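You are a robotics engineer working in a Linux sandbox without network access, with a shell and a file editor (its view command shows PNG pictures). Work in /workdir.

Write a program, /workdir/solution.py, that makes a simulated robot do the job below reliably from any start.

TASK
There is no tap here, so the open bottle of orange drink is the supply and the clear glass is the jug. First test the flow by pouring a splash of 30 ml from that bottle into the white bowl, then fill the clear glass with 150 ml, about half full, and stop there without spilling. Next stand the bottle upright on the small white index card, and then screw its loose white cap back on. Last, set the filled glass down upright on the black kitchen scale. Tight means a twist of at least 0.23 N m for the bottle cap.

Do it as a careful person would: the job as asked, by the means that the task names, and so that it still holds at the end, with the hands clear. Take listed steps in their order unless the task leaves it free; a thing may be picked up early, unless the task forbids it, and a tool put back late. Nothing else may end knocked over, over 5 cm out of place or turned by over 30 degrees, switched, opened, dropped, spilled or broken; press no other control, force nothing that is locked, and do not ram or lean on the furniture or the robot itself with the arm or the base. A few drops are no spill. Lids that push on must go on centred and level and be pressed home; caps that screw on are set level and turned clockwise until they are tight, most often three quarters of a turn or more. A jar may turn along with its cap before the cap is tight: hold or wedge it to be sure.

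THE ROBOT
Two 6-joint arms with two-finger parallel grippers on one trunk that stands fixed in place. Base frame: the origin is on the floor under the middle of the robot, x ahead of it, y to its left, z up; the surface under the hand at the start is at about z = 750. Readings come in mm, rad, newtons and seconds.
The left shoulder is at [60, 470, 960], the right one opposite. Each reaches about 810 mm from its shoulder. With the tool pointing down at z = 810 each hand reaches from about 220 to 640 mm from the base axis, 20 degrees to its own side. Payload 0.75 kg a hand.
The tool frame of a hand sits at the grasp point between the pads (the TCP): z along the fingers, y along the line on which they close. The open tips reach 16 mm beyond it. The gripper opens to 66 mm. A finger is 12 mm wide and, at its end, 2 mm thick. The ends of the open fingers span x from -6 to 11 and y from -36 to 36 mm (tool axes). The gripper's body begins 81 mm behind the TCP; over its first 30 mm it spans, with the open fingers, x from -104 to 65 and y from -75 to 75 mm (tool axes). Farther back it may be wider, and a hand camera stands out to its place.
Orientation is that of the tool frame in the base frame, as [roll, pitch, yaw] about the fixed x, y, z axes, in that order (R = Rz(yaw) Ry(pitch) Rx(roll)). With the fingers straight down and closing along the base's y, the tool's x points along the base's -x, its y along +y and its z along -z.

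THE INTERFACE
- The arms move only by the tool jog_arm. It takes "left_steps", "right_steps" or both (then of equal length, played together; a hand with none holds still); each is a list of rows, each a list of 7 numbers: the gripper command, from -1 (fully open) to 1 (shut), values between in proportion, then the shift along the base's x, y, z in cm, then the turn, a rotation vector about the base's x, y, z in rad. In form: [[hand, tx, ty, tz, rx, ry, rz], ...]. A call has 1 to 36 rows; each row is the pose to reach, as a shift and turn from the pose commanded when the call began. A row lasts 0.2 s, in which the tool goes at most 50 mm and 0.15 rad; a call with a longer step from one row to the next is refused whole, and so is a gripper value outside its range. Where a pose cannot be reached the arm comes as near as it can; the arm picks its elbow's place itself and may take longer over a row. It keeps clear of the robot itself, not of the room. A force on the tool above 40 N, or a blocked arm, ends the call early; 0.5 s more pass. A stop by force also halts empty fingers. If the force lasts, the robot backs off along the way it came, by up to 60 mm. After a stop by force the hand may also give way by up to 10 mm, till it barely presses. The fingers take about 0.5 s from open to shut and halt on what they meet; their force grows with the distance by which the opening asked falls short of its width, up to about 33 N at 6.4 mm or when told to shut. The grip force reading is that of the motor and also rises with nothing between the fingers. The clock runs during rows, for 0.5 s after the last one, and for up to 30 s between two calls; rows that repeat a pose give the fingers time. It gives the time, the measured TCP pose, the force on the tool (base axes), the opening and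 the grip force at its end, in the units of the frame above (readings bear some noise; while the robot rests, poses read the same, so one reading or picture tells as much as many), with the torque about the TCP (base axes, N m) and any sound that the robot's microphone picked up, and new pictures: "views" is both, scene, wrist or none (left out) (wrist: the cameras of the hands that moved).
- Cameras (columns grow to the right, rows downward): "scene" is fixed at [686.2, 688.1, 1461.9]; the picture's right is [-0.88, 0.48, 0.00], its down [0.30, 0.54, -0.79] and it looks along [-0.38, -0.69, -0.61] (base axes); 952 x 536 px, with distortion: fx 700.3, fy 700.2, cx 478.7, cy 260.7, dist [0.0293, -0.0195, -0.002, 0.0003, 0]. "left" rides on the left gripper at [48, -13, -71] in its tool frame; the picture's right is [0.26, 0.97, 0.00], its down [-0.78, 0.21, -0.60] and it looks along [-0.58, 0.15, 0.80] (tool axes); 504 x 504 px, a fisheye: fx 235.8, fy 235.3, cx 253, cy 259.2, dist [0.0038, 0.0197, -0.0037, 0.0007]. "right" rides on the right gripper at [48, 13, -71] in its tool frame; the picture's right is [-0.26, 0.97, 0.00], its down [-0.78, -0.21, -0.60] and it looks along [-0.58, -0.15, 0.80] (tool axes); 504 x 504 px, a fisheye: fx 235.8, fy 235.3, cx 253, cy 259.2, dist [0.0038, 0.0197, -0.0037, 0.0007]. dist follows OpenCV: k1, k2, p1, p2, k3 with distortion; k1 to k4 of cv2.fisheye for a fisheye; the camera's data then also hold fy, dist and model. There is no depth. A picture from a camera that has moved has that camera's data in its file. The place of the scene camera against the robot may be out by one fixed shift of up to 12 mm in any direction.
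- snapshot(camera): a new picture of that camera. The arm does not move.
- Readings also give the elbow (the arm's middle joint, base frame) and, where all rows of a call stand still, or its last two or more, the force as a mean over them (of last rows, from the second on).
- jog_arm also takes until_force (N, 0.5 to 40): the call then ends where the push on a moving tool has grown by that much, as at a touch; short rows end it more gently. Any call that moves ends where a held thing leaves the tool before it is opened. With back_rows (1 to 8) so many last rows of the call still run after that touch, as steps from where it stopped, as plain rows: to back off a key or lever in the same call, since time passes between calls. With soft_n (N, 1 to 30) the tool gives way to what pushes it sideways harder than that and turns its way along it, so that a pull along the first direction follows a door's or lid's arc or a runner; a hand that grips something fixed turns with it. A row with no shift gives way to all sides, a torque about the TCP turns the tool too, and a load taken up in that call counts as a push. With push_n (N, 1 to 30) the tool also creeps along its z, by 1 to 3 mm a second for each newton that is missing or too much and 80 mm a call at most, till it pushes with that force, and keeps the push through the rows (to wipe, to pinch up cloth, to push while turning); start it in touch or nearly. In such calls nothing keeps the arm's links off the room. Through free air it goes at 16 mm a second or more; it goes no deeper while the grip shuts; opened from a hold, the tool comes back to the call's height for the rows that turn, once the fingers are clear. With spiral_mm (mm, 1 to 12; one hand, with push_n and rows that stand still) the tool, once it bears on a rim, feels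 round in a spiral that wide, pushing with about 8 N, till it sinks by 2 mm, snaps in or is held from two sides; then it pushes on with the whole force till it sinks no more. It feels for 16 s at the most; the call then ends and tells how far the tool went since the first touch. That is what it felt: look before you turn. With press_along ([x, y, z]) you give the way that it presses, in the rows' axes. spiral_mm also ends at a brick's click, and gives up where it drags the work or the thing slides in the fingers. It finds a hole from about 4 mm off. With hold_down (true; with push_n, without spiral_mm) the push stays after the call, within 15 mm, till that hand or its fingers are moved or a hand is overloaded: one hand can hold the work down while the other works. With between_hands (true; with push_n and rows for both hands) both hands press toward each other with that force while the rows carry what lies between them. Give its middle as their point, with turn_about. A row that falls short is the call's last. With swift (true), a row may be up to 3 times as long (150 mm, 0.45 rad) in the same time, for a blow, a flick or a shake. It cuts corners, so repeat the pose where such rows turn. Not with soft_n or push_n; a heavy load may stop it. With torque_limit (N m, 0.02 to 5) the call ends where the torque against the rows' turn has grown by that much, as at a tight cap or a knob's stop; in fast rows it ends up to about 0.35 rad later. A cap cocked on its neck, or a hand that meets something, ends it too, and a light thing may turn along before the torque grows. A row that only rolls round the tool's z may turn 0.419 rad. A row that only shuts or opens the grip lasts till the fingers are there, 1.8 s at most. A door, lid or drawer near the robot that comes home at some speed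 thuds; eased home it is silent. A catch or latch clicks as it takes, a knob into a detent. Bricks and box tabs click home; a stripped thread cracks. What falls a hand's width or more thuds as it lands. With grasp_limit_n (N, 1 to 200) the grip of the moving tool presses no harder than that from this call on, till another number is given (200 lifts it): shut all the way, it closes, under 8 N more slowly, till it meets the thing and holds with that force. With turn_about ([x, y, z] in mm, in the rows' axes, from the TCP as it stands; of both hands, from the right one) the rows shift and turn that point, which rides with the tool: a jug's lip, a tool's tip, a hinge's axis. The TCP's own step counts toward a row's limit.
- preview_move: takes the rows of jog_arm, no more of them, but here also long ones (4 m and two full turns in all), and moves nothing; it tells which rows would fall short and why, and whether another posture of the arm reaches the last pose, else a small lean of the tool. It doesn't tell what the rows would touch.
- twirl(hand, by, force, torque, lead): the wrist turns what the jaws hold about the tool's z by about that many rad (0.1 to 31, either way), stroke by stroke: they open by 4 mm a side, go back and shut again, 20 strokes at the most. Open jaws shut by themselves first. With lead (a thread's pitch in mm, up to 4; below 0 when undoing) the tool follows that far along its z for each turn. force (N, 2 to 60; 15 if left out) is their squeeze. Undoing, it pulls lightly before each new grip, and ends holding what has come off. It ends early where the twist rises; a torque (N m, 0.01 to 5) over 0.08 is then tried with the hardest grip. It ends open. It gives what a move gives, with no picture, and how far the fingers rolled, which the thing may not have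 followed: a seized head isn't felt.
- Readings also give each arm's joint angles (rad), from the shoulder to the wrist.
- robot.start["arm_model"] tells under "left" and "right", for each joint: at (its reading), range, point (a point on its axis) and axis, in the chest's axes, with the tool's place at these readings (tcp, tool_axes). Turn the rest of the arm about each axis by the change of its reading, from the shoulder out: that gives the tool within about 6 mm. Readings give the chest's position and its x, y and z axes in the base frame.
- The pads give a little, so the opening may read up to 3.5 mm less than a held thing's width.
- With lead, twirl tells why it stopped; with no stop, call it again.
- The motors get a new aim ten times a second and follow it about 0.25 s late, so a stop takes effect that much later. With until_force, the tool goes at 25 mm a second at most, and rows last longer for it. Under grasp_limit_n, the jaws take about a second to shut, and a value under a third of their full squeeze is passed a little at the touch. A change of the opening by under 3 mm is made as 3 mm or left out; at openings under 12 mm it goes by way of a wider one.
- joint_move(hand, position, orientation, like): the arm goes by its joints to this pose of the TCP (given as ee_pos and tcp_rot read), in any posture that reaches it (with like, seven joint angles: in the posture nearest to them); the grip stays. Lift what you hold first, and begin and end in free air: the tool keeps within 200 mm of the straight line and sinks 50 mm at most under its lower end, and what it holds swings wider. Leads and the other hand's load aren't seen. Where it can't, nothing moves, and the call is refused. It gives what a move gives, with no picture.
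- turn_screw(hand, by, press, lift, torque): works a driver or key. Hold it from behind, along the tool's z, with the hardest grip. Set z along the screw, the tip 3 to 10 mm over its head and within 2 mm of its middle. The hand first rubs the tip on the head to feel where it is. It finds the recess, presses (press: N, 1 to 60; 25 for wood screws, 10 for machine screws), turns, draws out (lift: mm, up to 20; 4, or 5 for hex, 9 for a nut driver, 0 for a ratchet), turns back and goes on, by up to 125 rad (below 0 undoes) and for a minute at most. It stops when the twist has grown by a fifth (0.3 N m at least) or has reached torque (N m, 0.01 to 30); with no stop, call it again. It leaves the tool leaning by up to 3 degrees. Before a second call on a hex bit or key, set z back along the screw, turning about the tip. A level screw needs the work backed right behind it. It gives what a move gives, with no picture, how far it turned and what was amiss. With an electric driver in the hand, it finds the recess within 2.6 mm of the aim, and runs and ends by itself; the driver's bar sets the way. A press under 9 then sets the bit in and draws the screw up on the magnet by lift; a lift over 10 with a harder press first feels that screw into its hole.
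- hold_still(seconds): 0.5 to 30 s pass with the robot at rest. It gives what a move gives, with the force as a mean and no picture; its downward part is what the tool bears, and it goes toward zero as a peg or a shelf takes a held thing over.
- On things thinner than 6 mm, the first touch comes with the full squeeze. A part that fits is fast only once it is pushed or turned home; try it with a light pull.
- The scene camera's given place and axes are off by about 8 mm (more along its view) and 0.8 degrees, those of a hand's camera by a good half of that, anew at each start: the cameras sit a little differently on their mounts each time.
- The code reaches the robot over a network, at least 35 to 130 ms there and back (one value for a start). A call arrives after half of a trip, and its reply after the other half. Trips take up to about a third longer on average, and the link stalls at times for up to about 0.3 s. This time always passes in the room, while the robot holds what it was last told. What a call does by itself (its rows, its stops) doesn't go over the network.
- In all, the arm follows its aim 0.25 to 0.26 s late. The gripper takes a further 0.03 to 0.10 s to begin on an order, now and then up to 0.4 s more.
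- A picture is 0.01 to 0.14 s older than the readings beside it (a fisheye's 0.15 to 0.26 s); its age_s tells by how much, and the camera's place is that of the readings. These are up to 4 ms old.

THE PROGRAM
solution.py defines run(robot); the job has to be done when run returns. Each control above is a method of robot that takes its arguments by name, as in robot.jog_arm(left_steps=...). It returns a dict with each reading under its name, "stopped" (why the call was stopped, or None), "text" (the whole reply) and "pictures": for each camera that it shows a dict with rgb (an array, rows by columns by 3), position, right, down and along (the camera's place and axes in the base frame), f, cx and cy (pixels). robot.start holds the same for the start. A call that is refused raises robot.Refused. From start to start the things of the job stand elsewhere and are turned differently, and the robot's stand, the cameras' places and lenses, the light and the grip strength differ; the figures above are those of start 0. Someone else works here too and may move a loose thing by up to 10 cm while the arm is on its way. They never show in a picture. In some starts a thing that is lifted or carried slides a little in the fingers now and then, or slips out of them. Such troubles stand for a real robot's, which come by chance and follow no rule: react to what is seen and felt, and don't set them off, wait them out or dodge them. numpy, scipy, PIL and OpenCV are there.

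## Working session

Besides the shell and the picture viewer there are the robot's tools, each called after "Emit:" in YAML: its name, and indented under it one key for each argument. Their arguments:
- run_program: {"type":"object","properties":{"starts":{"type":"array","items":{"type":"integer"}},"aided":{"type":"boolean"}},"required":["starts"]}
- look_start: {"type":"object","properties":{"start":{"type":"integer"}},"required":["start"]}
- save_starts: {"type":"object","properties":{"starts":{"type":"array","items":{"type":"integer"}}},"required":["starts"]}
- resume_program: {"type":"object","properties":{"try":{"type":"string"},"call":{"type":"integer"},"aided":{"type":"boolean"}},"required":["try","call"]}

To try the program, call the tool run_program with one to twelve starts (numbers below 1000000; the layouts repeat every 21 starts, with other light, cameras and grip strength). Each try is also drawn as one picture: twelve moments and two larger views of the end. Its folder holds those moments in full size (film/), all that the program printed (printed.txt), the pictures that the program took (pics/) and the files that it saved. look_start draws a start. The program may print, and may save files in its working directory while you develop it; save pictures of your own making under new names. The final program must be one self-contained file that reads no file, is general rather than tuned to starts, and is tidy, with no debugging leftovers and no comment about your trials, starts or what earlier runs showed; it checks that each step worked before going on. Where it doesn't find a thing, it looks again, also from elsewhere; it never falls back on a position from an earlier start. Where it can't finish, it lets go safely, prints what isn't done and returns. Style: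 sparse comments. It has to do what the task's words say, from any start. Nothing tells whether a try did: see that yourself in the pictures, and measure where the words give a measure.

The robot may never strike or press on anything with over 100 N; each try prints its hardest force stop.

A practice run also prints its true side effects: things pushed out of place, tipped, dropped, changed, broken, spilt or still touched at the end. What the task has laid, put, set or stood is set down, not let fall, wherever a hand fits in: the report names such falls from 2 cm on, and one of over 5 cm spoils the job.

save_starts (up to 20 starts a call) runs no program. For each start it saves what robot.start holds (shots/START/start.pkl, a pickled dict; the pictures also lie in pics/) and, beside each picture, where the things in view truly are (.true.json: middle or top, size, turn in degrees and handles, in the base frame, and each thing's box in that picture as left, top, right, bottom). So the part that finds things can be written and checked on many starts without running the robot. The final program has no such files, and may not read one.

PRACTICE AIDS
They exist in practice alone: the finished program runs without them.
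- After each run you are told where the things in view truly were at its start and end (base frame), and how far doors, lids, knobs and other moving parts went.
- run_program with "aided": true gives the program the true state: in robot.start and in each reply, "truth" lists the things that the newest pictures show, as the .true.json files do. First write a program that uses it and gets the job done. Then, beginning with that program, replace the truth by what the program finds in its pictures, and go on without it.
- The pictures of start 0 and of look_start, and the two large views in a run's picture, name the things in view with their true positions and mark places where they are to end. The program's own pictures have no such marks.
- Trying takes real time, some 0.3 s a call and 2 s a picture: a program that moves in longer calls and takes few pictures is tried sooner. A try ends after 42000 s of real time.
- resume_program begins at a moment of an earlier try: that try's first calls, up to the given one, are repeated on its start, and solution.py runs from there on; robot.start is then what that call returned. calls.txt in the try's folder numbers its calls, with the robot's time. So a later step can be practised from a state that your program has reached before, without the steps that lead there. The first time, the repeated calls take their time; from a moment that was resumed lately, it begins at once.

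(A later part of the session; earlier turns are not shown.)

View /workdir/view/m2.jpg

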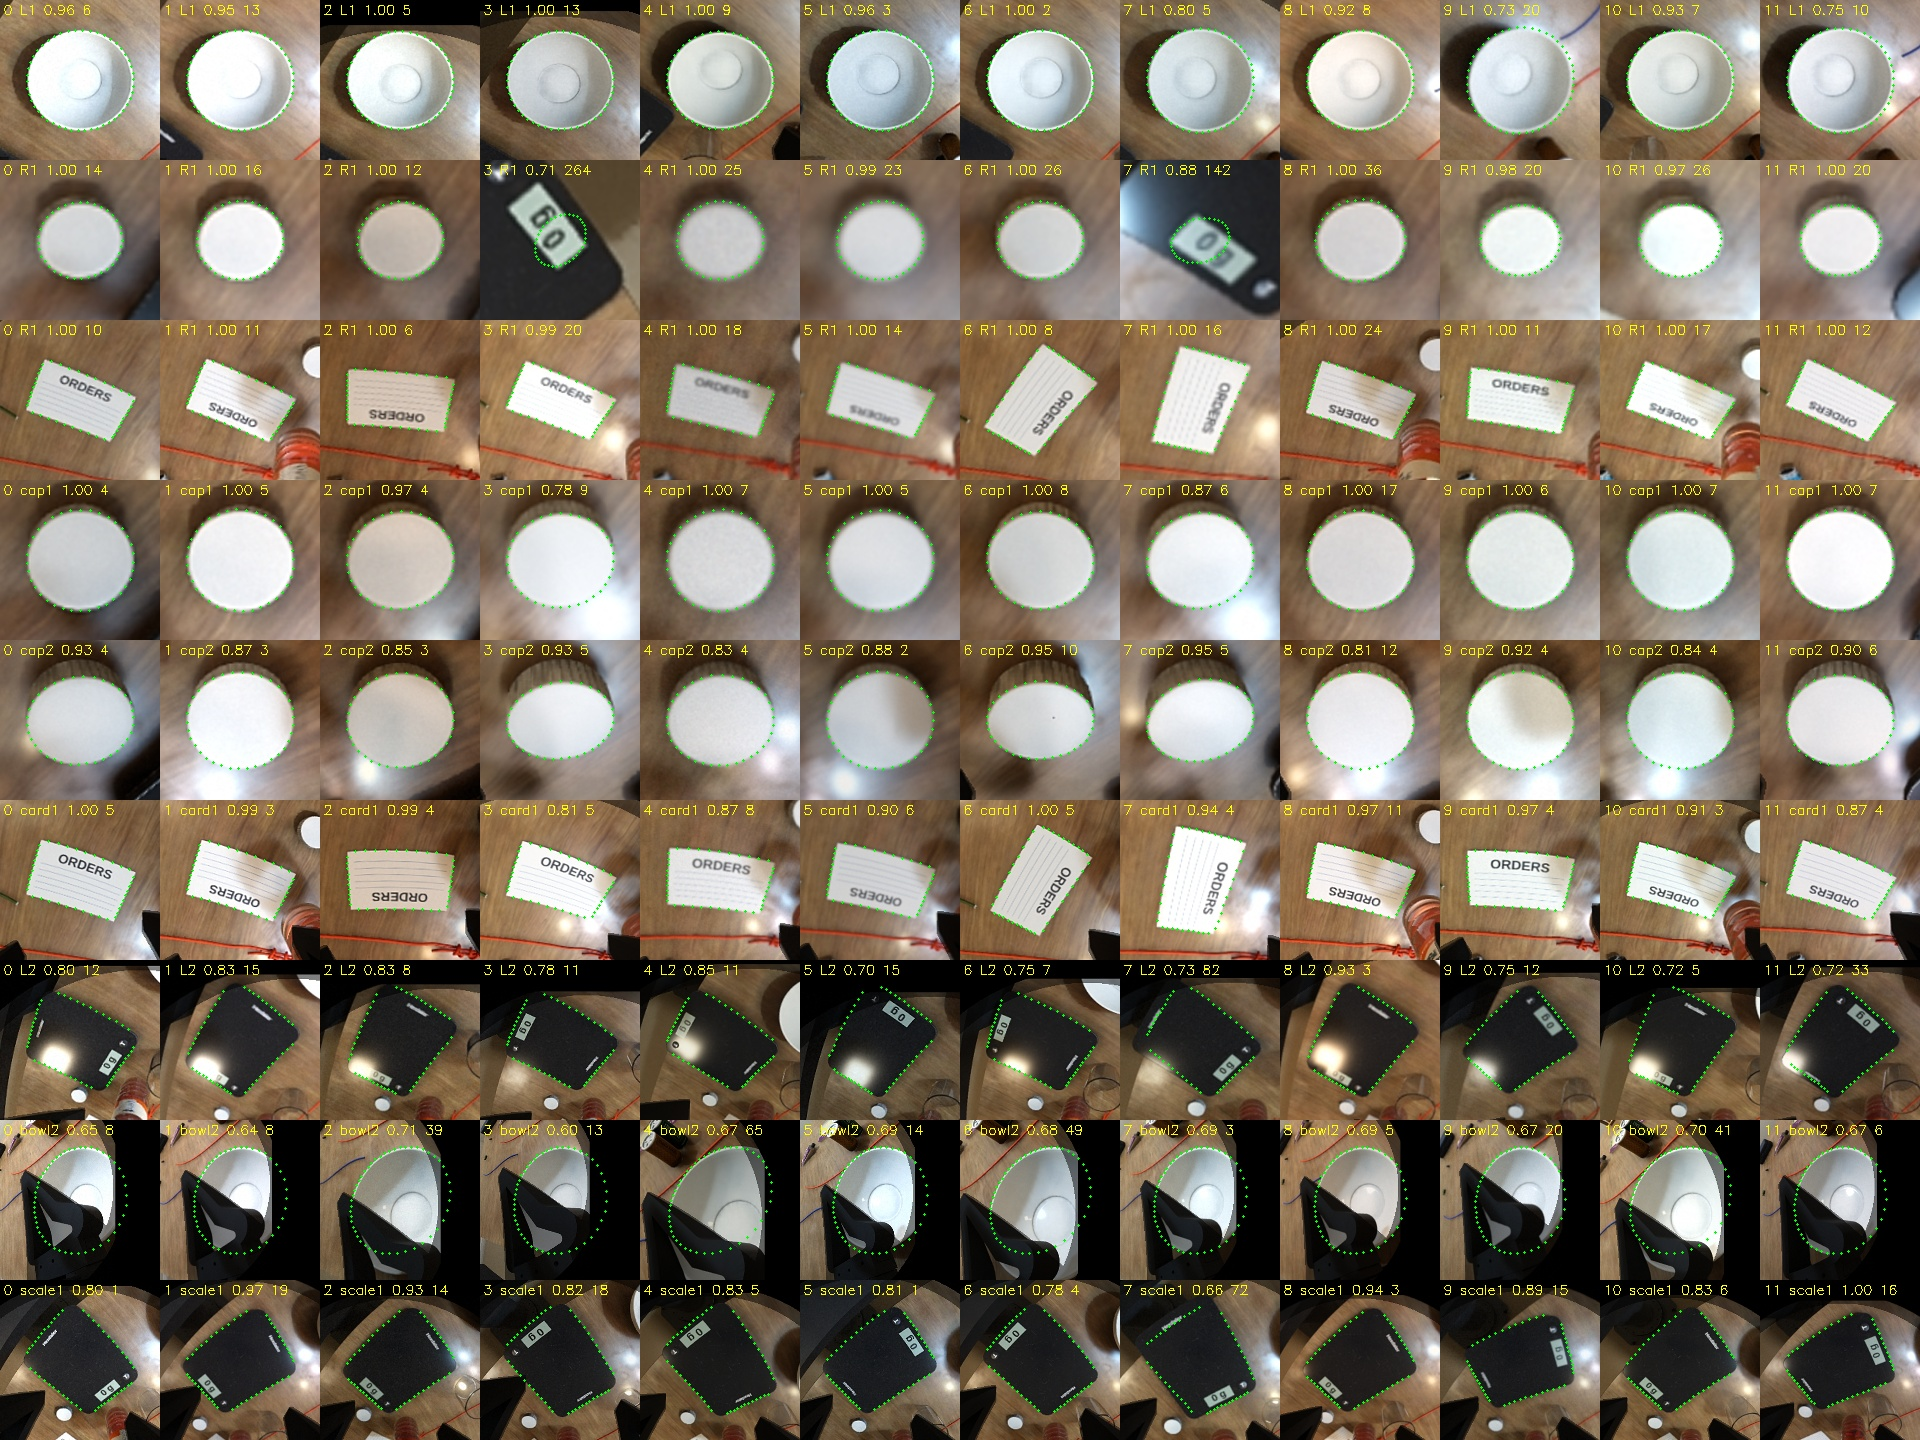

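```bash
cd /workdir && ls -la . src dev runs | head -150
```

```text
.:
total 64
drwxr-xr-x 10 agent agent  4096 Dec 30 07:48 .
drwxr-xr-x 22 root  root   4096 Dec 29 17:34 ..
drwxr-xr-x  2 agent agent  4096 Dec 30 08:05 dev
drwxr-xr-x  2 agent agent  4096 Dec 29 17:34 pics
drwxr-xr-x 31 agent agent  4096 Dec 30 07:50 runs
drwxr-xr-x 42 agent agent  4096 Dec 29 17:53 shots
-rw-r--r--  1 agent agent 18218 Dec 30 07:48 solution.py
drwxr-xr-x  2 agent agent  4096 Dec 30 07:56 src
drwxr-xr-x  3 agent agent  4096 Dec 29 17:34 start0
drwxr-xr-x  2 agent agent  4096 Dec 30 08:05 tmp
drwxr-xr-x  2 agent agent  4096 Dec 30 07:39 view

dev:
total 1704
drwxr-xr-x  2 agent agent   4096 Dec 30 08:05 .
drwxr-xr-x 10 agent agent   4096 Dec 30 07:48 ..
-rw-r--r--  1 agent agent    324 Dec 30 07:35 build.py
-rw-r--r--  1 agent agent   2253 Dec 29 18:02 cam.py
-rw-r--r--  1 agent agent    943 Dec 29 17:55 crop.py
-rw-r--r--  1 agent agent   1110 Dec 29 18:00 e1.py
-rw-r--r--  1 agent agent    753 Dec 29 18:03 e2.py
-rw-r--r--  1 agent agent   1020 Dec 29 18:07 e3.py
-rw-r--r--  1 agent agent   1335 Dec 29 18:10 e4.py
-rw-r--r--  1 agent agent    916 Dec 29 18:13 e5.py
-rw-r--r--  1 agent agent   2763 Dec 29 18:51 e6.py
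-rw-r--r--  1 agent agent   3992 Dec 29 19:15 e7.py
-rw-r--r--  1 agent agent   3504 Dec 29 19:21 e8.py
-rw-r--r--  1 agent agent   3415 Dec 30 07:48 f1.py
-rw-r--r--  1 agent agent   1956 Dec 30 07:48 fake.py
-rw-r--r--  1 agent agent   1268 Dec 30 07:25 fitk.py
-rw-r--r--  1 agent agent   2320 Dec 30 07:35 harness.py
-rw-r--r--  1 agent agent    944 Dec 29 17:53 lay.py
-rw-r--r--  1 agent agent  28490 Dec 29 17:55 lay.txt
-rw-r--r--  1 agent agent  10104 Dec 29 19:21 lib0.py
-rw-r--r--  1 agent agent 762176 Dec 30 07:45 med_left.npy
-rw-r--r--  1 agent agent 762176 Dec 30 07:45 med_right.npy
-rw-r--r--  1 agent agent    582 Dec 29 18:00 mont.py
-rw-r--r--  1 agent agent   2902 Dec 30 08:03 off.py
-rw-r--r--  1 agent agent   1284 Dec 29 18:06 plot.py
-rw-r--r--  1 agent agent    947 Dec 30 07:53 sheet.py
-rw-r--r--  1 agent agent    285 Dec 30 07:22 short.py
-rw-r--r--  1 agent agent    328 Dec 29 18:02 t1.py
-rw-r--r--  1 agent agent   1942 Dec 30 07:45 t10.py
-rw-r--r--  1 agent agent   3982 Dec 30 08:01 t11.py
-rw-r--r--  1 agent agent   1544 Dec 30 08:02 t12.py
-rw-r--r--  1 agent agent    556 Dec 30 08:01 t13.py
-rw-r--r--  1 agent agent   2015 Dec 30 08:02 t14.py
-rw-r--r--  1 agent agent    374 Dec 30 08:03 t15.py
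-rw-r--r--  1 agent agent   1197 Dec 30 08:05 t16.py
-rw-r--r--  1 agent agent    449 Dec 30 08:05 t17.py
-rw-r--r--  1 agent agent    419 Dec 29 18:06 t2.py
-rw-r--r--  1 agent agent    328 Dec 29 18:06 t3.py
-rw-r--r--  1 agent agent    523 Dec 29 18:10 t4.py
-rw-r--r--  1 agent agent   1209 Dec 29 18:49 t5.py
-rw-r--r--  1 agent agent    357 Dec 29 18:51 t6.py
-rw-r--r--  1 agent agent    937 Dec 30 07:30 t7.py
-rw-r--r--  1 agent agent   1354 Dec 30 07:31 t8.py
-rw-r--r--  1 agent agent   1126 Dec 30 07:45 t9.py
-rw-r--r--  1 agent agent    678 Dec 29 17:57 tab.py
-rw-r--r--  1 agent agent    693 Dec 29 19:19 trace.py

runs:
total 124
drwxr-xr-x 31 agent agent 4096 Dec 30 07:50 .
drwxr-xr-x 10 agent agent 4096 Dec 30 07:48 ..
drwxr-xr-x  4 agent agent 4096 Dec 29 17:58 003_start2
drwxr-xr-x  4 agent agent 4096 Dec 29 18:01 004_start2
drwxr-xr-x  4 agent agent 4096 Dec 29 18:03 005_start2
drwxr-xr-x  4 agent agent 4096 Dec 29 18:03 005_start4
drwxr-xr-x  4 agent agent 4096 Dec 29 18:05 006_start2
drwxr-xr-x  4 agent agent 4096 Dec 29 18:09 007_start2
drwxr-xr-x  4 agent agent 4096 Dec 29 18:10 008_start2
drwxr-xr-x  4 agent agent 4096 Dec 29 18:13 009_start2
drwxr-xr-x  4 agent agent 4096 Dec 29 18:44 010_start2
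drwxr-xr-x  4 agent agent 4096 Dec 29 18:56 011_start2
drwxr-xr-x  4 agent agent 4096 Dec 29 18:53 011_start4
drwxr-xr-x  4 agent agent 4096 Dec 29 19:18 012_start12
drwxr-xr-x  4 agent agent 4096 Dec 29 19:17 012_start2
drwxr-xr-x  4 agent agent 4096 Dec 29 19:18 012_start8
drwxr-xr-x  4 agent agent 4096 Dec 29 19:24 013_start12
drwxr-xr-x  4 agent agent 4096 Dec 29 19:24 013_start2
drwxr-xr-x  4 agent agent 4096 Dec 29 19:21 013_start7
drwxr-xr-x  4 agent agent 4096 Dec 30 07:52 014_start0
drwxr-xr-x  4 agent agent 4096 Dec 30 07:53 014_start1
drwxr-xr-x  4 agent agent 4096 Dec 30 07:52 014_start10
drwxr-xr-x  4 agent agent 4096 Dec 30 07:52 014_start11
drwxr-xr-x  4 agent agent 4096 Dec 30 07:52 014_start2
drwxr-xr-x  4 agent agent 4096 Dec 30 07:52 014_start3
drwxr-xr-x  4 agent agent 4096 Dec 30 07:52 014_start4
drwxr-xr-x  4 agent agent 4096 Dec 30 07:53 014_start5
drwxr-xr-x  4 agent agent 4096 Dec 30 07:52 014_start6
drwxr-xr-x  4 agent agent 4096 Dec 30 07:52 014_start7
drwxr-xr-x  4 agent agent 4096 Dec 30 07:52 014_start8
drwxr-xr-x  4 agent agent 4096 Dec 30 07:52 014_start9

src:
total 40
drwxr-xr-x  2 agent agent  4096 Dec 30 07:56 .
drwxr-xr-x 10 agent agent  4096 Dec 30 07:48 ..
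-rw-r--r--  1 agent agent 12520 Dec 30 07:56 a_arm.py
-rw-r--r--  1 agent agent 13934 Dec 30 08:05 b_vision.py
```

```bash
cd /workdir && cat src/a_arm.py
```

```text
"""Pour 30 ml into the bowl and 150 ml into the glass, cap the bottle on the card, set the glass on the scale.

Lengths are in mm and angles in rad, in the base frame, unless a name says otherwise.
"""
from collections import namedtuple

import cv2
import numpy as np
from scipy.ndimage import map_coordinates
from scipy.spatial.transform import Rotation

TABLE = 750.0
UP = np.array([0.0, 0.0, 1.0])


class Trouble(Exception):
    """A step did not work and could not be mended."""


def rot(vector):
    return Rotation.from_rotvec(np.array(vector, float)).as_matrix()


def rotvec(matrix):
    return Rotation.from_matrix(matrix).as_rotvec()


def rot_y(angle):
    return rot([0, angle, 0])


def rot_z(angle):
    return rot([0, 0, angle])


def heading(angle):
    return np.array([np.cos(angle), np.sin(angle), 0.0])


def at(xy, z):
    return np.array([xy[0], xy[1], z], float)


def span(a, b):
    return float(np.hypot(a[0] - b[0], a[1] - b[1]))


def tool(yaw, pitch, roll=0.0):
    """Fingers along yaw, pitched below the horizontal; the camera is below at roll 0 and on top at roll pi."""
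    z = heading(yaw) * np.cos(pitch) - UP * np.sin(pitch)
    y = heading(yaw + np.pi / 2)
    return np.stack([np.cross(y, z), y, z], 1) @ rot_z(roll)


def ease(count):
    u = np.arange(1, count + 1) / count
    return 0.6 * u + 0.4 * u * u * (3 - 2 * u)


class Arm:
    """Moves one arm along joint paths, commanding ahead of each joint's sag and friction."""

    UPPER, KINK, FORE, HAND = np.hypot(60, 300), np.arctan2(60, 300), 300.0, 199.7
    LOW = np.array([-3.0, -1.8, 0.3, -3.0, 0.06, -2.9])
    HIGH = np.array([3.0, 1.21, 3.05, 3.0, 2.17, 2.9])
    STIFFNESS = np.array([145e3, 220e3])
    EASY_REACH = 545.0
    CLEAR = TABLE + 235
    PARKED = np.array([0.1, 0.1, 1.3, 0.0, 1.7, 0.0])
    BALL = 22.0
    BALLS = np.array([[x, 0, -96] for x in (-84, -50, 0, 45)] + [[48, 0, -71], [0, 0, -150], [0, 0, -200]]
                     + [[0, s * y, z] for s in (-1, 1) for y, z in ((25, -5), (42, -50), (30, -96), (56, -96))])

    def __init__(self, bot, name):
        self.bot, self.name = bot, name
        self.side = 1.0 if name == 'right' else -1.0
        start = bot.state
        self.shoulder = np.array(start['chest position']) + start['arm_model'][name]['point'][1]
        self.sag = np.array([0.0, 0.025, 0.006, 0.0, 0.003, 0.0])
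        self.friction = np.array([0.003, 0.021, 0.008, 0.003, 0.006, 0.003])
        self.aim = self.q
        self.grip = -1.0
        self.load = 0.0

    def read(self, what):
        return np.array(self.bot.state[f'{self.name}_{what}'], float)

    @property
    def q(self):
        return np.delete(self.read('joint angles'), 2)

    @property
    def p(self):
        return self.forward(self.q)[0]

    @property
    def R(self):
        return self.forward(self.q)[1]

    @property
    def opening(self):
        return float(self.read('grip_width'))

    def forward(self, q):
        base = rot_z(self.side * q[0])
        fore = base @ rot_y(q[1] + q[2])
        elbow = self.shoulder + base @ rot_y(q[1]) @ [60, 0, 300]
        R = fore @ rot_z(self.side * q[3]) @ rot_y(q[4]) @ rot_z(self.side * q[5])
        return elbow + fore[:, 2] * self.FORE + R[:, 2] * self.HAND, R, elbow

    def inverse(self, p, R):
        w = p - R[:, 2] * self.HAND - self.shoulder
        cos = np.clip((w @ w - self.UPPER ** 2 - self.FORE ** 2) / (2 * self.UPPER * self.FORE), -1, 1)
        bend = np.arccos(cos)
        lift = np.arctan2(np.hypot(w[0], w[1]), w[2]) - np.arctan2(self.FORE * np.sin(bend), self.UPPER + self.FORE * cos)
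        return self.with_wrist([self.side * np.arctan2(w[1], w[0]), lift - self.KINK, bend + self.KINK], R)

    def with_wrist(self, q, R):
        M = (rot_z(self.side * q[0]) @ rot_y(q[1] + q[2])).T @ R
        wrist = [self.side * np.arctan2(M[1, 2], M[0, 2]), np.arccos(np.clip(M[2, 2], -1, 1)),
                 self.side * np.arctan2(M[2, 1], -M[2, 0])]
        return np.r_[q[:3], wrist]

    def bearing(self, p):
        return float(np.arctan2(p[1] - self.shoulder[1], p[0] - self.shoulder[0]))

    def reach(self, p, R):
        return float(np.linalg.norm(p - R[:, 2] * self.HAND - self.shoulder))

    def can(self, p, R, reach=EASY_REACH):
        q = self.inverse(p, R)
        return self.reach(p, R) <= reach and bool(np.all(q > self.LOW) and np.all(q < self.HIGH))

    def lowest(self, p, R):
        return (p + self.BALLS @ R.T)[:, 2].min() - self.BALL

    def room(self, p, R, place, radius, top):
        """The gap between the hand and an upright cylinder."""
        balls = p + self.BALLS @ R.T
        aside = np.hypot(balls[:, 0] - place[0], balls[:, 1] - place[1]) - radius
        return float(np.hypot(np.maximum(aside, 0), np.maximum(balls[:, 2] - top, 0)).min() - self.BALL)

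    def yielding(self, q, force):
        """How far the joints give way to a downward force on the tool."""
        p, _, elbow = self.forward(q)
        levers = np.array([span(p, self.shoulder), span(p, self.shoulder) - span(elbow, self.shoulder)])
        return np.r_[0, force * levers / self.STIFFNESS, 0, 0, 0]

    def take_over(self):
        """Make the commanded pose a known one."""
        p, R, _ = self.forward(self.q - self.sag)
        self.bot.call('joint_move', hand=self.name, position=p.tolist(),
                      orientation=Rotation.from_matrix(R).as_euler('xyz').tolist(), like=self.read('joint angles').tolist())
        self.aim = self.inverse(p, R)

    def send(self, aims, **options):
        """Command these joint angles, a row each; gives the reason for a stop, or None."""
        rows, last = [], self.aim
        for aim in aims:
            (a, A, _), (b, B, _) = self.forward(last), self.forward(aim)
            count = int(max(np.linalg.norm(b - a) / 46, np.linalg.norm(rotvec(B @ A.T)) / 0.135)) + 1
            rows += [last + (aim - last) * (i + 1) / count for i in range(count)]
            last = aim
        for first in range(0, len(rows), 36):
            p0, R0, _ = self.forward(self.aim)
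            poses = [self.forward(q) for q in rows[first:first + 36]]
            steps = [[self.grip, *((p - p0) / 10).tolist(), *rotvec(R @ R0.T).tolist()] for p, R, _ in poses]
            reply = self.bot.call('jog_arm', **{f'{self.name}_steps': steps}, **options)
            self.aim = rows[first + len(steps) - 1]
            if reply['stopped']:
                self.aim = self.q
                return reply['stopped']
        return None

    def follow(self, path, press=0.0, learn=True, lean=0, rest=1, **options):
        """Follow joint angles. press: newtons downward; lean: the way that shoulder and elbow both push."""
        start, way = self.q, np.zeros(6)
        passed, aims = start.copy(), []
        for q in path:
            moved = np.abs(q - passed) > 0.0012
            way[moved], passed[moved] = np.sign(q - passed)[moved], q[moved]
            if lean:
                way[1:3] = lean
            if press:
                way[1], way[2] = 1, way[2] or 1
            aim = q - self.sag - self.yielding(q, self.load - press) + way * self.friction
            aims.append(np.where(way == 0, self.aim, aim))
        stopped = self.send(aims + aims[-1:] * rest, **options)
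        if learn and not stopped and not press:
            error = self.q - path[-1]
            valid = (way != 0) & ((np.abs(self.q - start) > 0.001) | (error * way < 0)) & (np.abs(error) < 0.04)
            self.sag += 0.55 * error * valid
            self.friction = np.maximum(self.friction - 0.25 * error * way * valid, 0.001)
        return stopped

    def straight(self, p, R, step, turn, about):
        p0, R0, _ = self.forward(self.q)
        w = rotvec(R @ R0.T)
        a, b = p0 + R0 @ about, p + R @ about
        path = []
        for u in ease(int(max(np.linalg.norm(b - a) / step, np.linalg.norm(w) / turn)) + 1):
            Ru = rot(w * u) @ R0
            path.append(self.inverse(a + (b - a) * u - Ru @ about, Ru))
        if np.any(path[-1] < self.LOW) or np.any(path[-1] > self.HIGH):
            raise Trouble(f'the {self.name} hand cannot reach {np.round(p).tolist()}')
        return path

    def line(self, p, R=None, step=25.0, turn=0.08, within=4.0, about=(0, 0, 0), **options):
        """A straight move through free air; step and turn are per row of 0.2 s."""
        R = self.R if R is None else R
        for attempt in range(4):
            stopped = self.follow(self.straight(p, R, step, turn, np.array(about, float)), **options)
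            if stopped:
                if attempt >= 2:
                    raise Trouble(f'the {self.name} arm was stopped: {stopped}')
                step, turn = step / 2, turn / 2
            elif np.linalg.norm(self.p - p) < within and np.linalg.norm(rotvec(R @ self.R.T)) < 0.01 * within:
                return
        if np.linalg.norm(self.p - p) > 15:
            raise Trouble(f'the {self.name} arm did not arrive')

    def raised(self, q):
        """These joint angles, with the shoulder turned up until the hand is above everything on the table."""
        q, R = np.array(q, float), self.forward(q)[1]
        for _ in range(4):
            p = self.forward(q)[0]
            missing = self.CLEAR - self.lowest(p, R)
            if missing > 0.5:
                q = self.with_wrist(q - [0, missing / span(p - R[:, 2] * self.HAND, self.shoulder), 0, 0, 0, 0], R)
        return q

    def swing(self, q, step=0.11, high=False, **options):
        """A move by the joints."""
        for _ in range(3):
            start = self.q
            path = [start + (q - start) * u for u in ease(int(np.abs(q - start).max() / step) + 1)]
            stopped = self.follow([self.lifted(q) for q in path] if high else path, **options)
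            if not stopped:
                return
            step /= 2
        raise Trouble(f'the {self.name} arm was stopped: {stopped}')

    def lifted(self, q):
        """Like raised, but the wrist keeps its angles."""
        p, R, _ = self.forward(q)
        missing = max(self.CLEAR - self.lowest(p, R), 0)
        return q - [0, missing / max(span(p, self.shoulder), 150), 0, 0, 0, 0]

    def travel(self, q):
        """Up, over everything and down to these joint angles, with nothing in the hand that could spill."""
        up, over = self.raised(self.q), self.raised(q)
        if np.abs(up - self.q).max() > 0.005:
            self.swing(up, 0.06)
        self.swing(over, high=True)
        if np.abs(over - q).max() > 0.005:
            self.swing(q, 0.05)

    def park(self):
        self.travel(self.PARKED)

    def stretch(self, p, R):
        """Near full stretch, shoulder and elbow turning against each other read as a large force: go up and over."""
        for _ in range(2):
            start, goal = self.q, self.inverse(p, R)
            shoulder, elbow = (goal - start)[1:3]
            if shoulder * elbow < 0 and abs(elbow) > 0.02:
                top = self.with_wrist([goal[0], min(start[1], goal[1]), min(start[2], goal[2])], R)
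                self.swing(top, 0.04, lean=-1)
                shoulder = 1
            self.swing(goal, 0.03, lean=np.sign(shoulder))
            if np.linalg.norm(self.p - p) < 2.5:
                return

    def lower(self, floor, step=4.0):
        """Go down until something bears the hand, at most to this height; gives whether it did."""
        p, R = self.p, self.R
        for z in np.arange(p[2] - step, floor - step, -step):
            stopped = self.follow([self.inverse(at(p, z), R)], learn=False, lean=1)
            if stopped or self.p[2] - z > 7:
                self.relax()
                return True
        return False

    def relax(self):
        """Stay here, pressing no more than the hand's load does."""
        self.send([self.q - self.sag] * 2)

    def set_opening(self, width, **options):
        self.grip = float(np.clip(1 - width / 33, -1, 1))
        self.send([self.aim] * 4, **options)
        return self.opening


class Bot:
    """The robot's newest readings and its two arms."""

    def __init__(self, robot):
        self.robot = robot
        self.state = dict(robot.start)
        self.left, self.right = Arm(self, 'left'), Arm(self, 'right')

    def call(self, control, **arguments):
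        try:
            reply = getattr(self.robot, control)(**arguments)
        except self.robot.Refused as refusal:
            raise Trouble(f'{control} was refused: {refusal}') from refusal
        self.state.update(reply)
        return reply
```

```bash
cd /workdir && cat src/b_vision.py
```

```text
Edge = namedtuple('Edge', 'points tangents layer contrast width')
Shape = namedtuple('Shape', 'name edges size height yaws')
Seen = namedtuple('Seen', 'place up yaw score level')


def circle(radius, z, count, layer, contrast, width=0.0):
    """With a width, a line that is brighter than both sides; without, an area that is brighter than what is round it.

    A negative contrast means darker.
    """
    a = (np.arange(count) + 0.5) * 2 * np.pi / count
    return Edge(np.c_[radius * np.cos(a), radius * np.sin(a), 0 * a + z], np.c_[-np.sin(a), np.cos(a), 0 * a], layer, contrast, width)


def strokes(ends, count, layer, contrast):
    """Straight edges, each given by its two ends, with the area on their left."""
    u = (np.arange(count)[:, None] + 0.5) / count
    ends = np.array(ends, float)
    points = [a + (b - a) * u for a, b in ends]
    tangents = [(b - a) / np.linalg.norm(b - a) + 0 * u for a, b in ends]
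    return Edge(np.vstack(points), np.vstack(tangents), layer, contrast, 0.0)


def rectangle(x, y, corner, count, layer, contrast):
    a, b = x - corner, y - corner
    ends = [[(x, -b, 0), (x, b, 0)], [(a, y, 0), (-a, y, 0)], [(-x, b, 0), (-x, -b, 0)], [(-a, -y, 0), (a, -y, 0)]]
    return strokes(ends, count, layer, contrast)


def flanks(radius, low, high, count, layer, contrast):
    """The outline of an upright cylinder, seen from -x."""
    return strokes([[(0, -radius, low), (0, -radius, high)], [(0, radius, high), (0, radius, low)]], count, layer, contrast)


RING = circle(19.5, 0, 40, 'white', 0.08, 4.0)
NECK = Shape('neck', [RING], 22, 187, [0])
BOTTLE = Shape('bottle', [RING, flanks(35, -175, -150, 6, 'drink', 0.12), flanks(35, -106, -94, 4, 'drink', 0.12)], 30, 187, None)
BOWL = Shape('bowl', [circle(74.5, 0, 48, 'white', 0.2)], 75, 68, [0])
GLASS = Shape('glass', [circle(38.5, 0, 56, 'bright', -0.08, 2.0)], 30, 92, [0])
CAP = Shape('cap', [circle(20.0, 0, 36, 'white', 0.18)], 20, 15, [0])
CARD = Shape('card', [rectangle(63.5, 38, 4, 10, 'white', 0.2)], 55, 2, np.arange(20) * np.pi / 20)
SCALE = Shape('scale', [rectangle(85, 110, 22, 12, 'bright', -0.2)], 100, 18, np.arange(20) * np.pi / 20)


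class View:
    """One picture of a hand's camera."""

    def __init__(self, picture, centre, axes, tcp=None, hidden=()):
        self.lens, self.centre, self.axes, self.tcp = picture, centre, axes, tcp
        self.rgb = cv2.GaussianBlur(picture['rgb'].astype(np.float32), (0, 0), 0.6)
        red, green, _ = cv2.split(self.rgb)
        self.layers = {'white': self.rgb.min(2) + 8, 'bright': self.rgb.max(2) + 8,
                       'drink': 0.25 + np.clip((red - green) / (red + green + 16), 0.1, 0.6)}
        rows, columns = red.shape
        self.clear = np.zeros((rows, columns), np.uint8)
        cv2.circle(self.clear, (columns // 2, rows // 2), int(0.495 * columns), 1, -1)
        self.clear[[0, -1]] = self.clear[:, [0, -1]] = 0
        for corners in hidden:
            cv2.fillPoly(self.clear, [self.project(corners).round().astype(np.int32)], 0)
        self.clear = cv2.erode(self.clear, np.ones((5, 5), np.uint8))

    def project(self, points):
        x, y, z = np.moveaxis((points - self.centre) @ self.axes, -1, 0)
        radius = np.hypot(x, y) + 1e-9
        angle = np.arctan2(radius, z)
        scale = angle * np.polyval([*self.lens['dist'][::-1], 1], np.minimum(angle, 1.4) ** 2) / radius
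        return np.stack([self.lens['cx'] + self.lens['f'] * scale * x, self.lens['cy'] + self.lens['fy'] * scale * y], -1)

    def sample(self, layer, pixels):
        flat = pixels.reshape(-1, 2)
        values = map_coordinates(layer, [flat[:, 1], flat[:, 0]], order=int(layer.dtype != np.uint8), mode='nearest')
        return values.reshape(pixels.shape[:-1])

    def trace(self, points, tangents):
        """Pixels of an outline's points, and the directions to its area."""
        pixels = self.project(points)
        along = self.project(points + 0.5 * tangents) - pixels
        return pixels, along[..., ::-1] * [1, -1] / np.linalg.norm(along, axis=-1, keepdims=True)

    def gap(self, edge, distance):
        return 1.3 + 0.62 * edge.width * self.lens['f'] / distance

    def response(self, edge, pixels, inward, gap):
        """1 where the picture shows this edge with its usual contrast."""
        layer = self.layers[edge.layer]
        inside, outside = self.sample(layer, pixels + gap * inward), self.sample(layer, pixels - gap * inward)
        if not edge.width:
            return (inside - outside) / (inside + outside) / edge.contrast
        middle = sum(self.sample(layer, pixels + k * gap * inward) for k in (-0.3, 0, 0.3)) / 3
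        sides = np.stack([(middle - side) / (middle + side) / edge.contrast for side in (inside, outside)])
        return 0.75 * sides.min(0) + 0.25 * sides.max(0)

    def candidates(self, shape, near, radius, count):
        """The likeliest places and turns of a thing that stands on the table."""
        near = at(near, TABLE + shape.height)
        distance = np.linalg.norm(near - self.centre)
        step = max(0.13 * shape.size, 2.2 * distance / self.lens['f'])
        sight = (near - self.centre) / distance
        frame = Rotation.align_vectors([sight], [UP])[0].as_matrix()
        across, depths = np.arange(-radius - 25, radius + 25, step), np.arange(-radius - 25, radius + 25, 0.07 * distance)
        places = near + np.stack(np.meshgrid(across, across, depths), -1).reshape(-1, 3) @ frame.T
        slack = 20 + 0.06 * np.hypot(*(places - self.centre).T[:2])
        places = places[(np.hypot(*(places - near).T[:2]) < radius + 0.04 * distance) & (np.abs(places[:, 2] - near[2]) < slack)]
        places = places[np.linalg.norm(places - self.centre, axis=1) > 0.5 * distance]
        if not len(places):
            return []
        facing = np.arctan2(*(places - self.centre).T[1::-1])
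        maps = [self.edge_maps(edge, distance, int(round(0.6 * step * self.lens['f'] / distance))) for edge in shape.edges]
        best, turns = np.zeros(len(places)), np.zeros(len(places))
        for yaw in [facing] if shape.yaws is None else [np.full(1, yaw) for yaw in shape.yaws]:
            spin, total, seen = Rotation.from_euler('z', yaw).as_matrix().transpose(0, 2, 1), 0.0, 0.0
            for edge, stack in zip(shape.edges, maps):
                pixels, inward = self.trace(places[:, None] + edge.points[::2] @ spin, edge.tangents[::2] @ spin)
                u, v = np.moveaxis(np.clip(pixels.round().astype(int), 0, np.array(self.clear.shape[::-1]) - 1), -1, 0)
                sector = np.round(np.arctan2(inward[..., 1], inward[..., 0]) * len(stack) / (2 * np.pi)).astype(int)
                total = total + (stack[sector % len(stack), v, u] * self.clear[v, u]).sum(1)
                seen = seen + (0.4 + 0.6 * self.clear[v, u]).sum(1)
            turns = np.where(total / seen > best, yaw, turns)
            best = np.maximum(best, total / seen)
        found, pixels = [], self.project(places)
        for _ in range(count):
            i = int(np.argmax(best))
            if best[i] > 0.2:
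                found.append((places[i], turns[i]))
            best[np.linalg.norm(pixels - pixels[i], axis=1) < 0.3 * shape.size * self.lens['f'] / distance] = 0
        return found

    def edge_maps(self, edge, distance, slack):
        layer, gap, maps = self.layers[edge.layer], self.gap(edge, distance) + 0.4, []
        for angle in np.arange(16) * np.pi / 8:
            inside, outside = [cv2.warpAffine(layer, np.array([[1, 0, k * np.cos(angle)], [0, 1, k * np.sin(angle)]]),
                                              layer.shape[::-1], borderMode=cv2.BORDER_REPLICATE) for k in (-gap, gap)]
            if edge.width:
                value = np.minimum(*[(layer - side) / (layer + side) / edge.contrast for side in (inside, outside)])
            else:
                value = (inside - outside) / (inside + outside) / edge.contrast
            maps.append(cv2.dilate(np.clip(value, 0, 1), np.ones((2 * slack + 1, 2 * slack + 1), np.uint8)))
        return np.array(maps)

    def settle(self, edges, posed, start, spread, ranges):
        """Fit the numbers that place some edges; posed(numbers, points) gives the points in the base frame."""
        numbers, spread = np.array(start, float), np.array(spread, float)
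        points = np.vstack([edge.points for edge in edges])
        for reach in ranges:
            offsets = np.arange(-reach, reach + 0.01, 0.25)
            targets, normals, strength, visible = [], [], [], []
            for edge in edges:
                here = posed(numbers, edge.points)
                pixels, inward = self.trace(here, posed(numbers, edge.points + edge.tangents) - here)
                gap = self.gap(edge, np.linalg.norm(here - self.centre, axis=1))[:, None, None]
                value = self.response(edge, pixels[:, None] + offsets[:, None] * inward[:, None], inward[:, None], gap)
                pick = np.argmax(value * (1 - 0.3 * (offsets / reach) ** 2), 1)
                targets.append(pixels + offsets[pick, None] * inward)
                normals.append(inward)
                strength.append(np.clip(value[np.arange(len(pick)), pick], 0, 1))
                visible.append(self.sample(self.clear, pixels))
            targets, normals, strength, visible = map(np.concatenate, (targets, normals, strength, visible))

            def misses(trial):
                return ((self.project(posed(trial, points)) - targets) * normals).sum(1)

            for _ in range(4):
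                miss = misses(numbers)
                weight = strength * visible / 0.9 / np.sqrt(1 + (miss / (0.25 * reach + 0.3)) ** 2)
                slopes = np.array([(misses(numbers + 1e-4 * row) - miss) * 1e4 for row in np.diag(spread)]).T
                matrix = np.vstack([slopes * weight[:, None], np.eye(len(spread))])
                numbers -= spread * np.linalg.lstsq(matrix, np.r_[miss * weight, numbers / spread], rcond=None)[0]
        support = strength * visible * (np.abs(misses(numbers)) < 0.8 * ranges[-1])
        return numbers, float(support.sum() / (0.25 + 0.75 * visible).sum())

    def refine(self, shape, place, yaw):
        """Fit a standing thing, allowing for the camera being tilted against its readings."""
        def posed(numbers, points):
            spot = at(place[:2] + numbers[:2], TABLE + shape.height + numbers[2])
            turn = np.arctan2(*(spot - self.centre)[1::-1]) if shape.yaws is None else yaw + numbers[5]
            return self.centre + (points @ rot_z(turn).T + spot - self.centre) @ rot([*numbers[3:5], 0]).T

        size = shape.size * self.lens['f'] / np.linalg.norm(place - self.centre)
        ranges = [round(max(k * size, least)) for k, least in ((0.16, 4), (0.1, 3), (0.05, 2), (0.03, 2))]
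        start = [0, 0, place[2] - TABLE - shape.height, 0, 0, 0]
        free = shape.yaws is not None and len(shape.yaws) > 1
        numbers, score = self.settle(shape.edges, posed, start, [300, 300, 8, 0.045, 0.045, 1 if free else 1e-3], ranges)
        found, tilt = posed(numbers, np.zeros((1, 3)))[0], rot([*numbers[3:5], 0])
        return Seen(found, tilt[:, 2], yaw + numbers[5], score, self.tcp + tilt.T @ (found - self.tcp))

    def find(self, shape, near, radius):
        fits = [self.refine(shape, *candidate) for candidate in self.candidates(shape, near, radius, 5)]
        return max(fits, key=lambda fit: fit.score, default=None)


class Eye:
    """A hand's camera. It finds its true place on the hand from the outline of the fingers."""

    def __init__(self, arm):
        self.arm = arm
        picture = arm.bot.state['pictures'][arm.name]
        self.place = arm.R.T @ (np.array(picture['position']) - arm.p)
        self.axes = arm.R.T @ np.array([picture['right'], picture['down'], picture['along']], float).T
        self.given = self.place, self.axes
        self.backlit = [picture['rgb']]

    def finger(self, side, top, inner):
        """The corners of a fingertip, and points so far back along its two outer edges."""
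        y = self.arm.opening / 2
        upper, lower = np.array([11, side * (y + 1.25), 16]), np.array([1, side * y, 16])
        return (upper + np.outer(top, [0.193, 0.457 * side, -1]), lower + np.outer(inner, [-0.364, 0.1 * side, -1]))

    def calibrate(self, picture):
        self.backlit.append(picture['rgb'])
        view, ends = View({**picture, 'rgb': np.max(self.backlit, 0)}, *self.given), []
        for side in (-1, 1):
            top, inner = self.finger(side, [2, 24], [36, 2, 0])
            ends += [pair[::-side] for pair in (inner[:2], inner[2] + [[2, 0, 0], [8, 0, 0]], top)]
        edge = strokes(ends, 10, 'bright', -0.25)
        grid = np.arange(-15, 15.1, 1.5)
        shifts = np.stack(np.meshgrid(grid, grid, grid[::2]), -1).reshape(-1, 3)
        pixels, inward = view.trace(edge.points[::2] - shifts[:, None], edge.tangents[::2])
        shift = shifts[np.argmax(np.clip(view.response(edge, pixels, inward, 2.5), 0, 2).mean(1))]
        numbers, score = view.settle([edge], lambda k, points: view.centre + (points - k[:3] - view.centre) @ rot(k[3:]),
                                     [*shift, 0, 0, 0], [6, 6, 6, 0.005, 0.005, 0.005], [5, 3, 2])
        if score > 0.7:
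            self.place, self.axes = view.centre + numbers[:3], rot(numbers[3:]) @ view.axes
        return score

    def view(self, picture):
        arm = self.arm
        if len(self.backlit) < 4 and arm.opening > 64:
            self.calibrate(picture)
        p, R, hidden = arm.p, arm.R, []
        for side in (-1, 1):
            top, inner = self.finger(side, np.linspace(80, 0, 9), np.linspace(0, 95, 9))
            hidden.append(p + np.vstack([top, inner, [-10, 150 * side, -80]]) @ R.T)
        return View(picture, p + R @ self.place, R @ self.axes, p, hidden)

    def look(self):
        return self.view(self.arm.bot.call('snapshot', camera=self.arm.name)['pictures'][self.arm.name])
```

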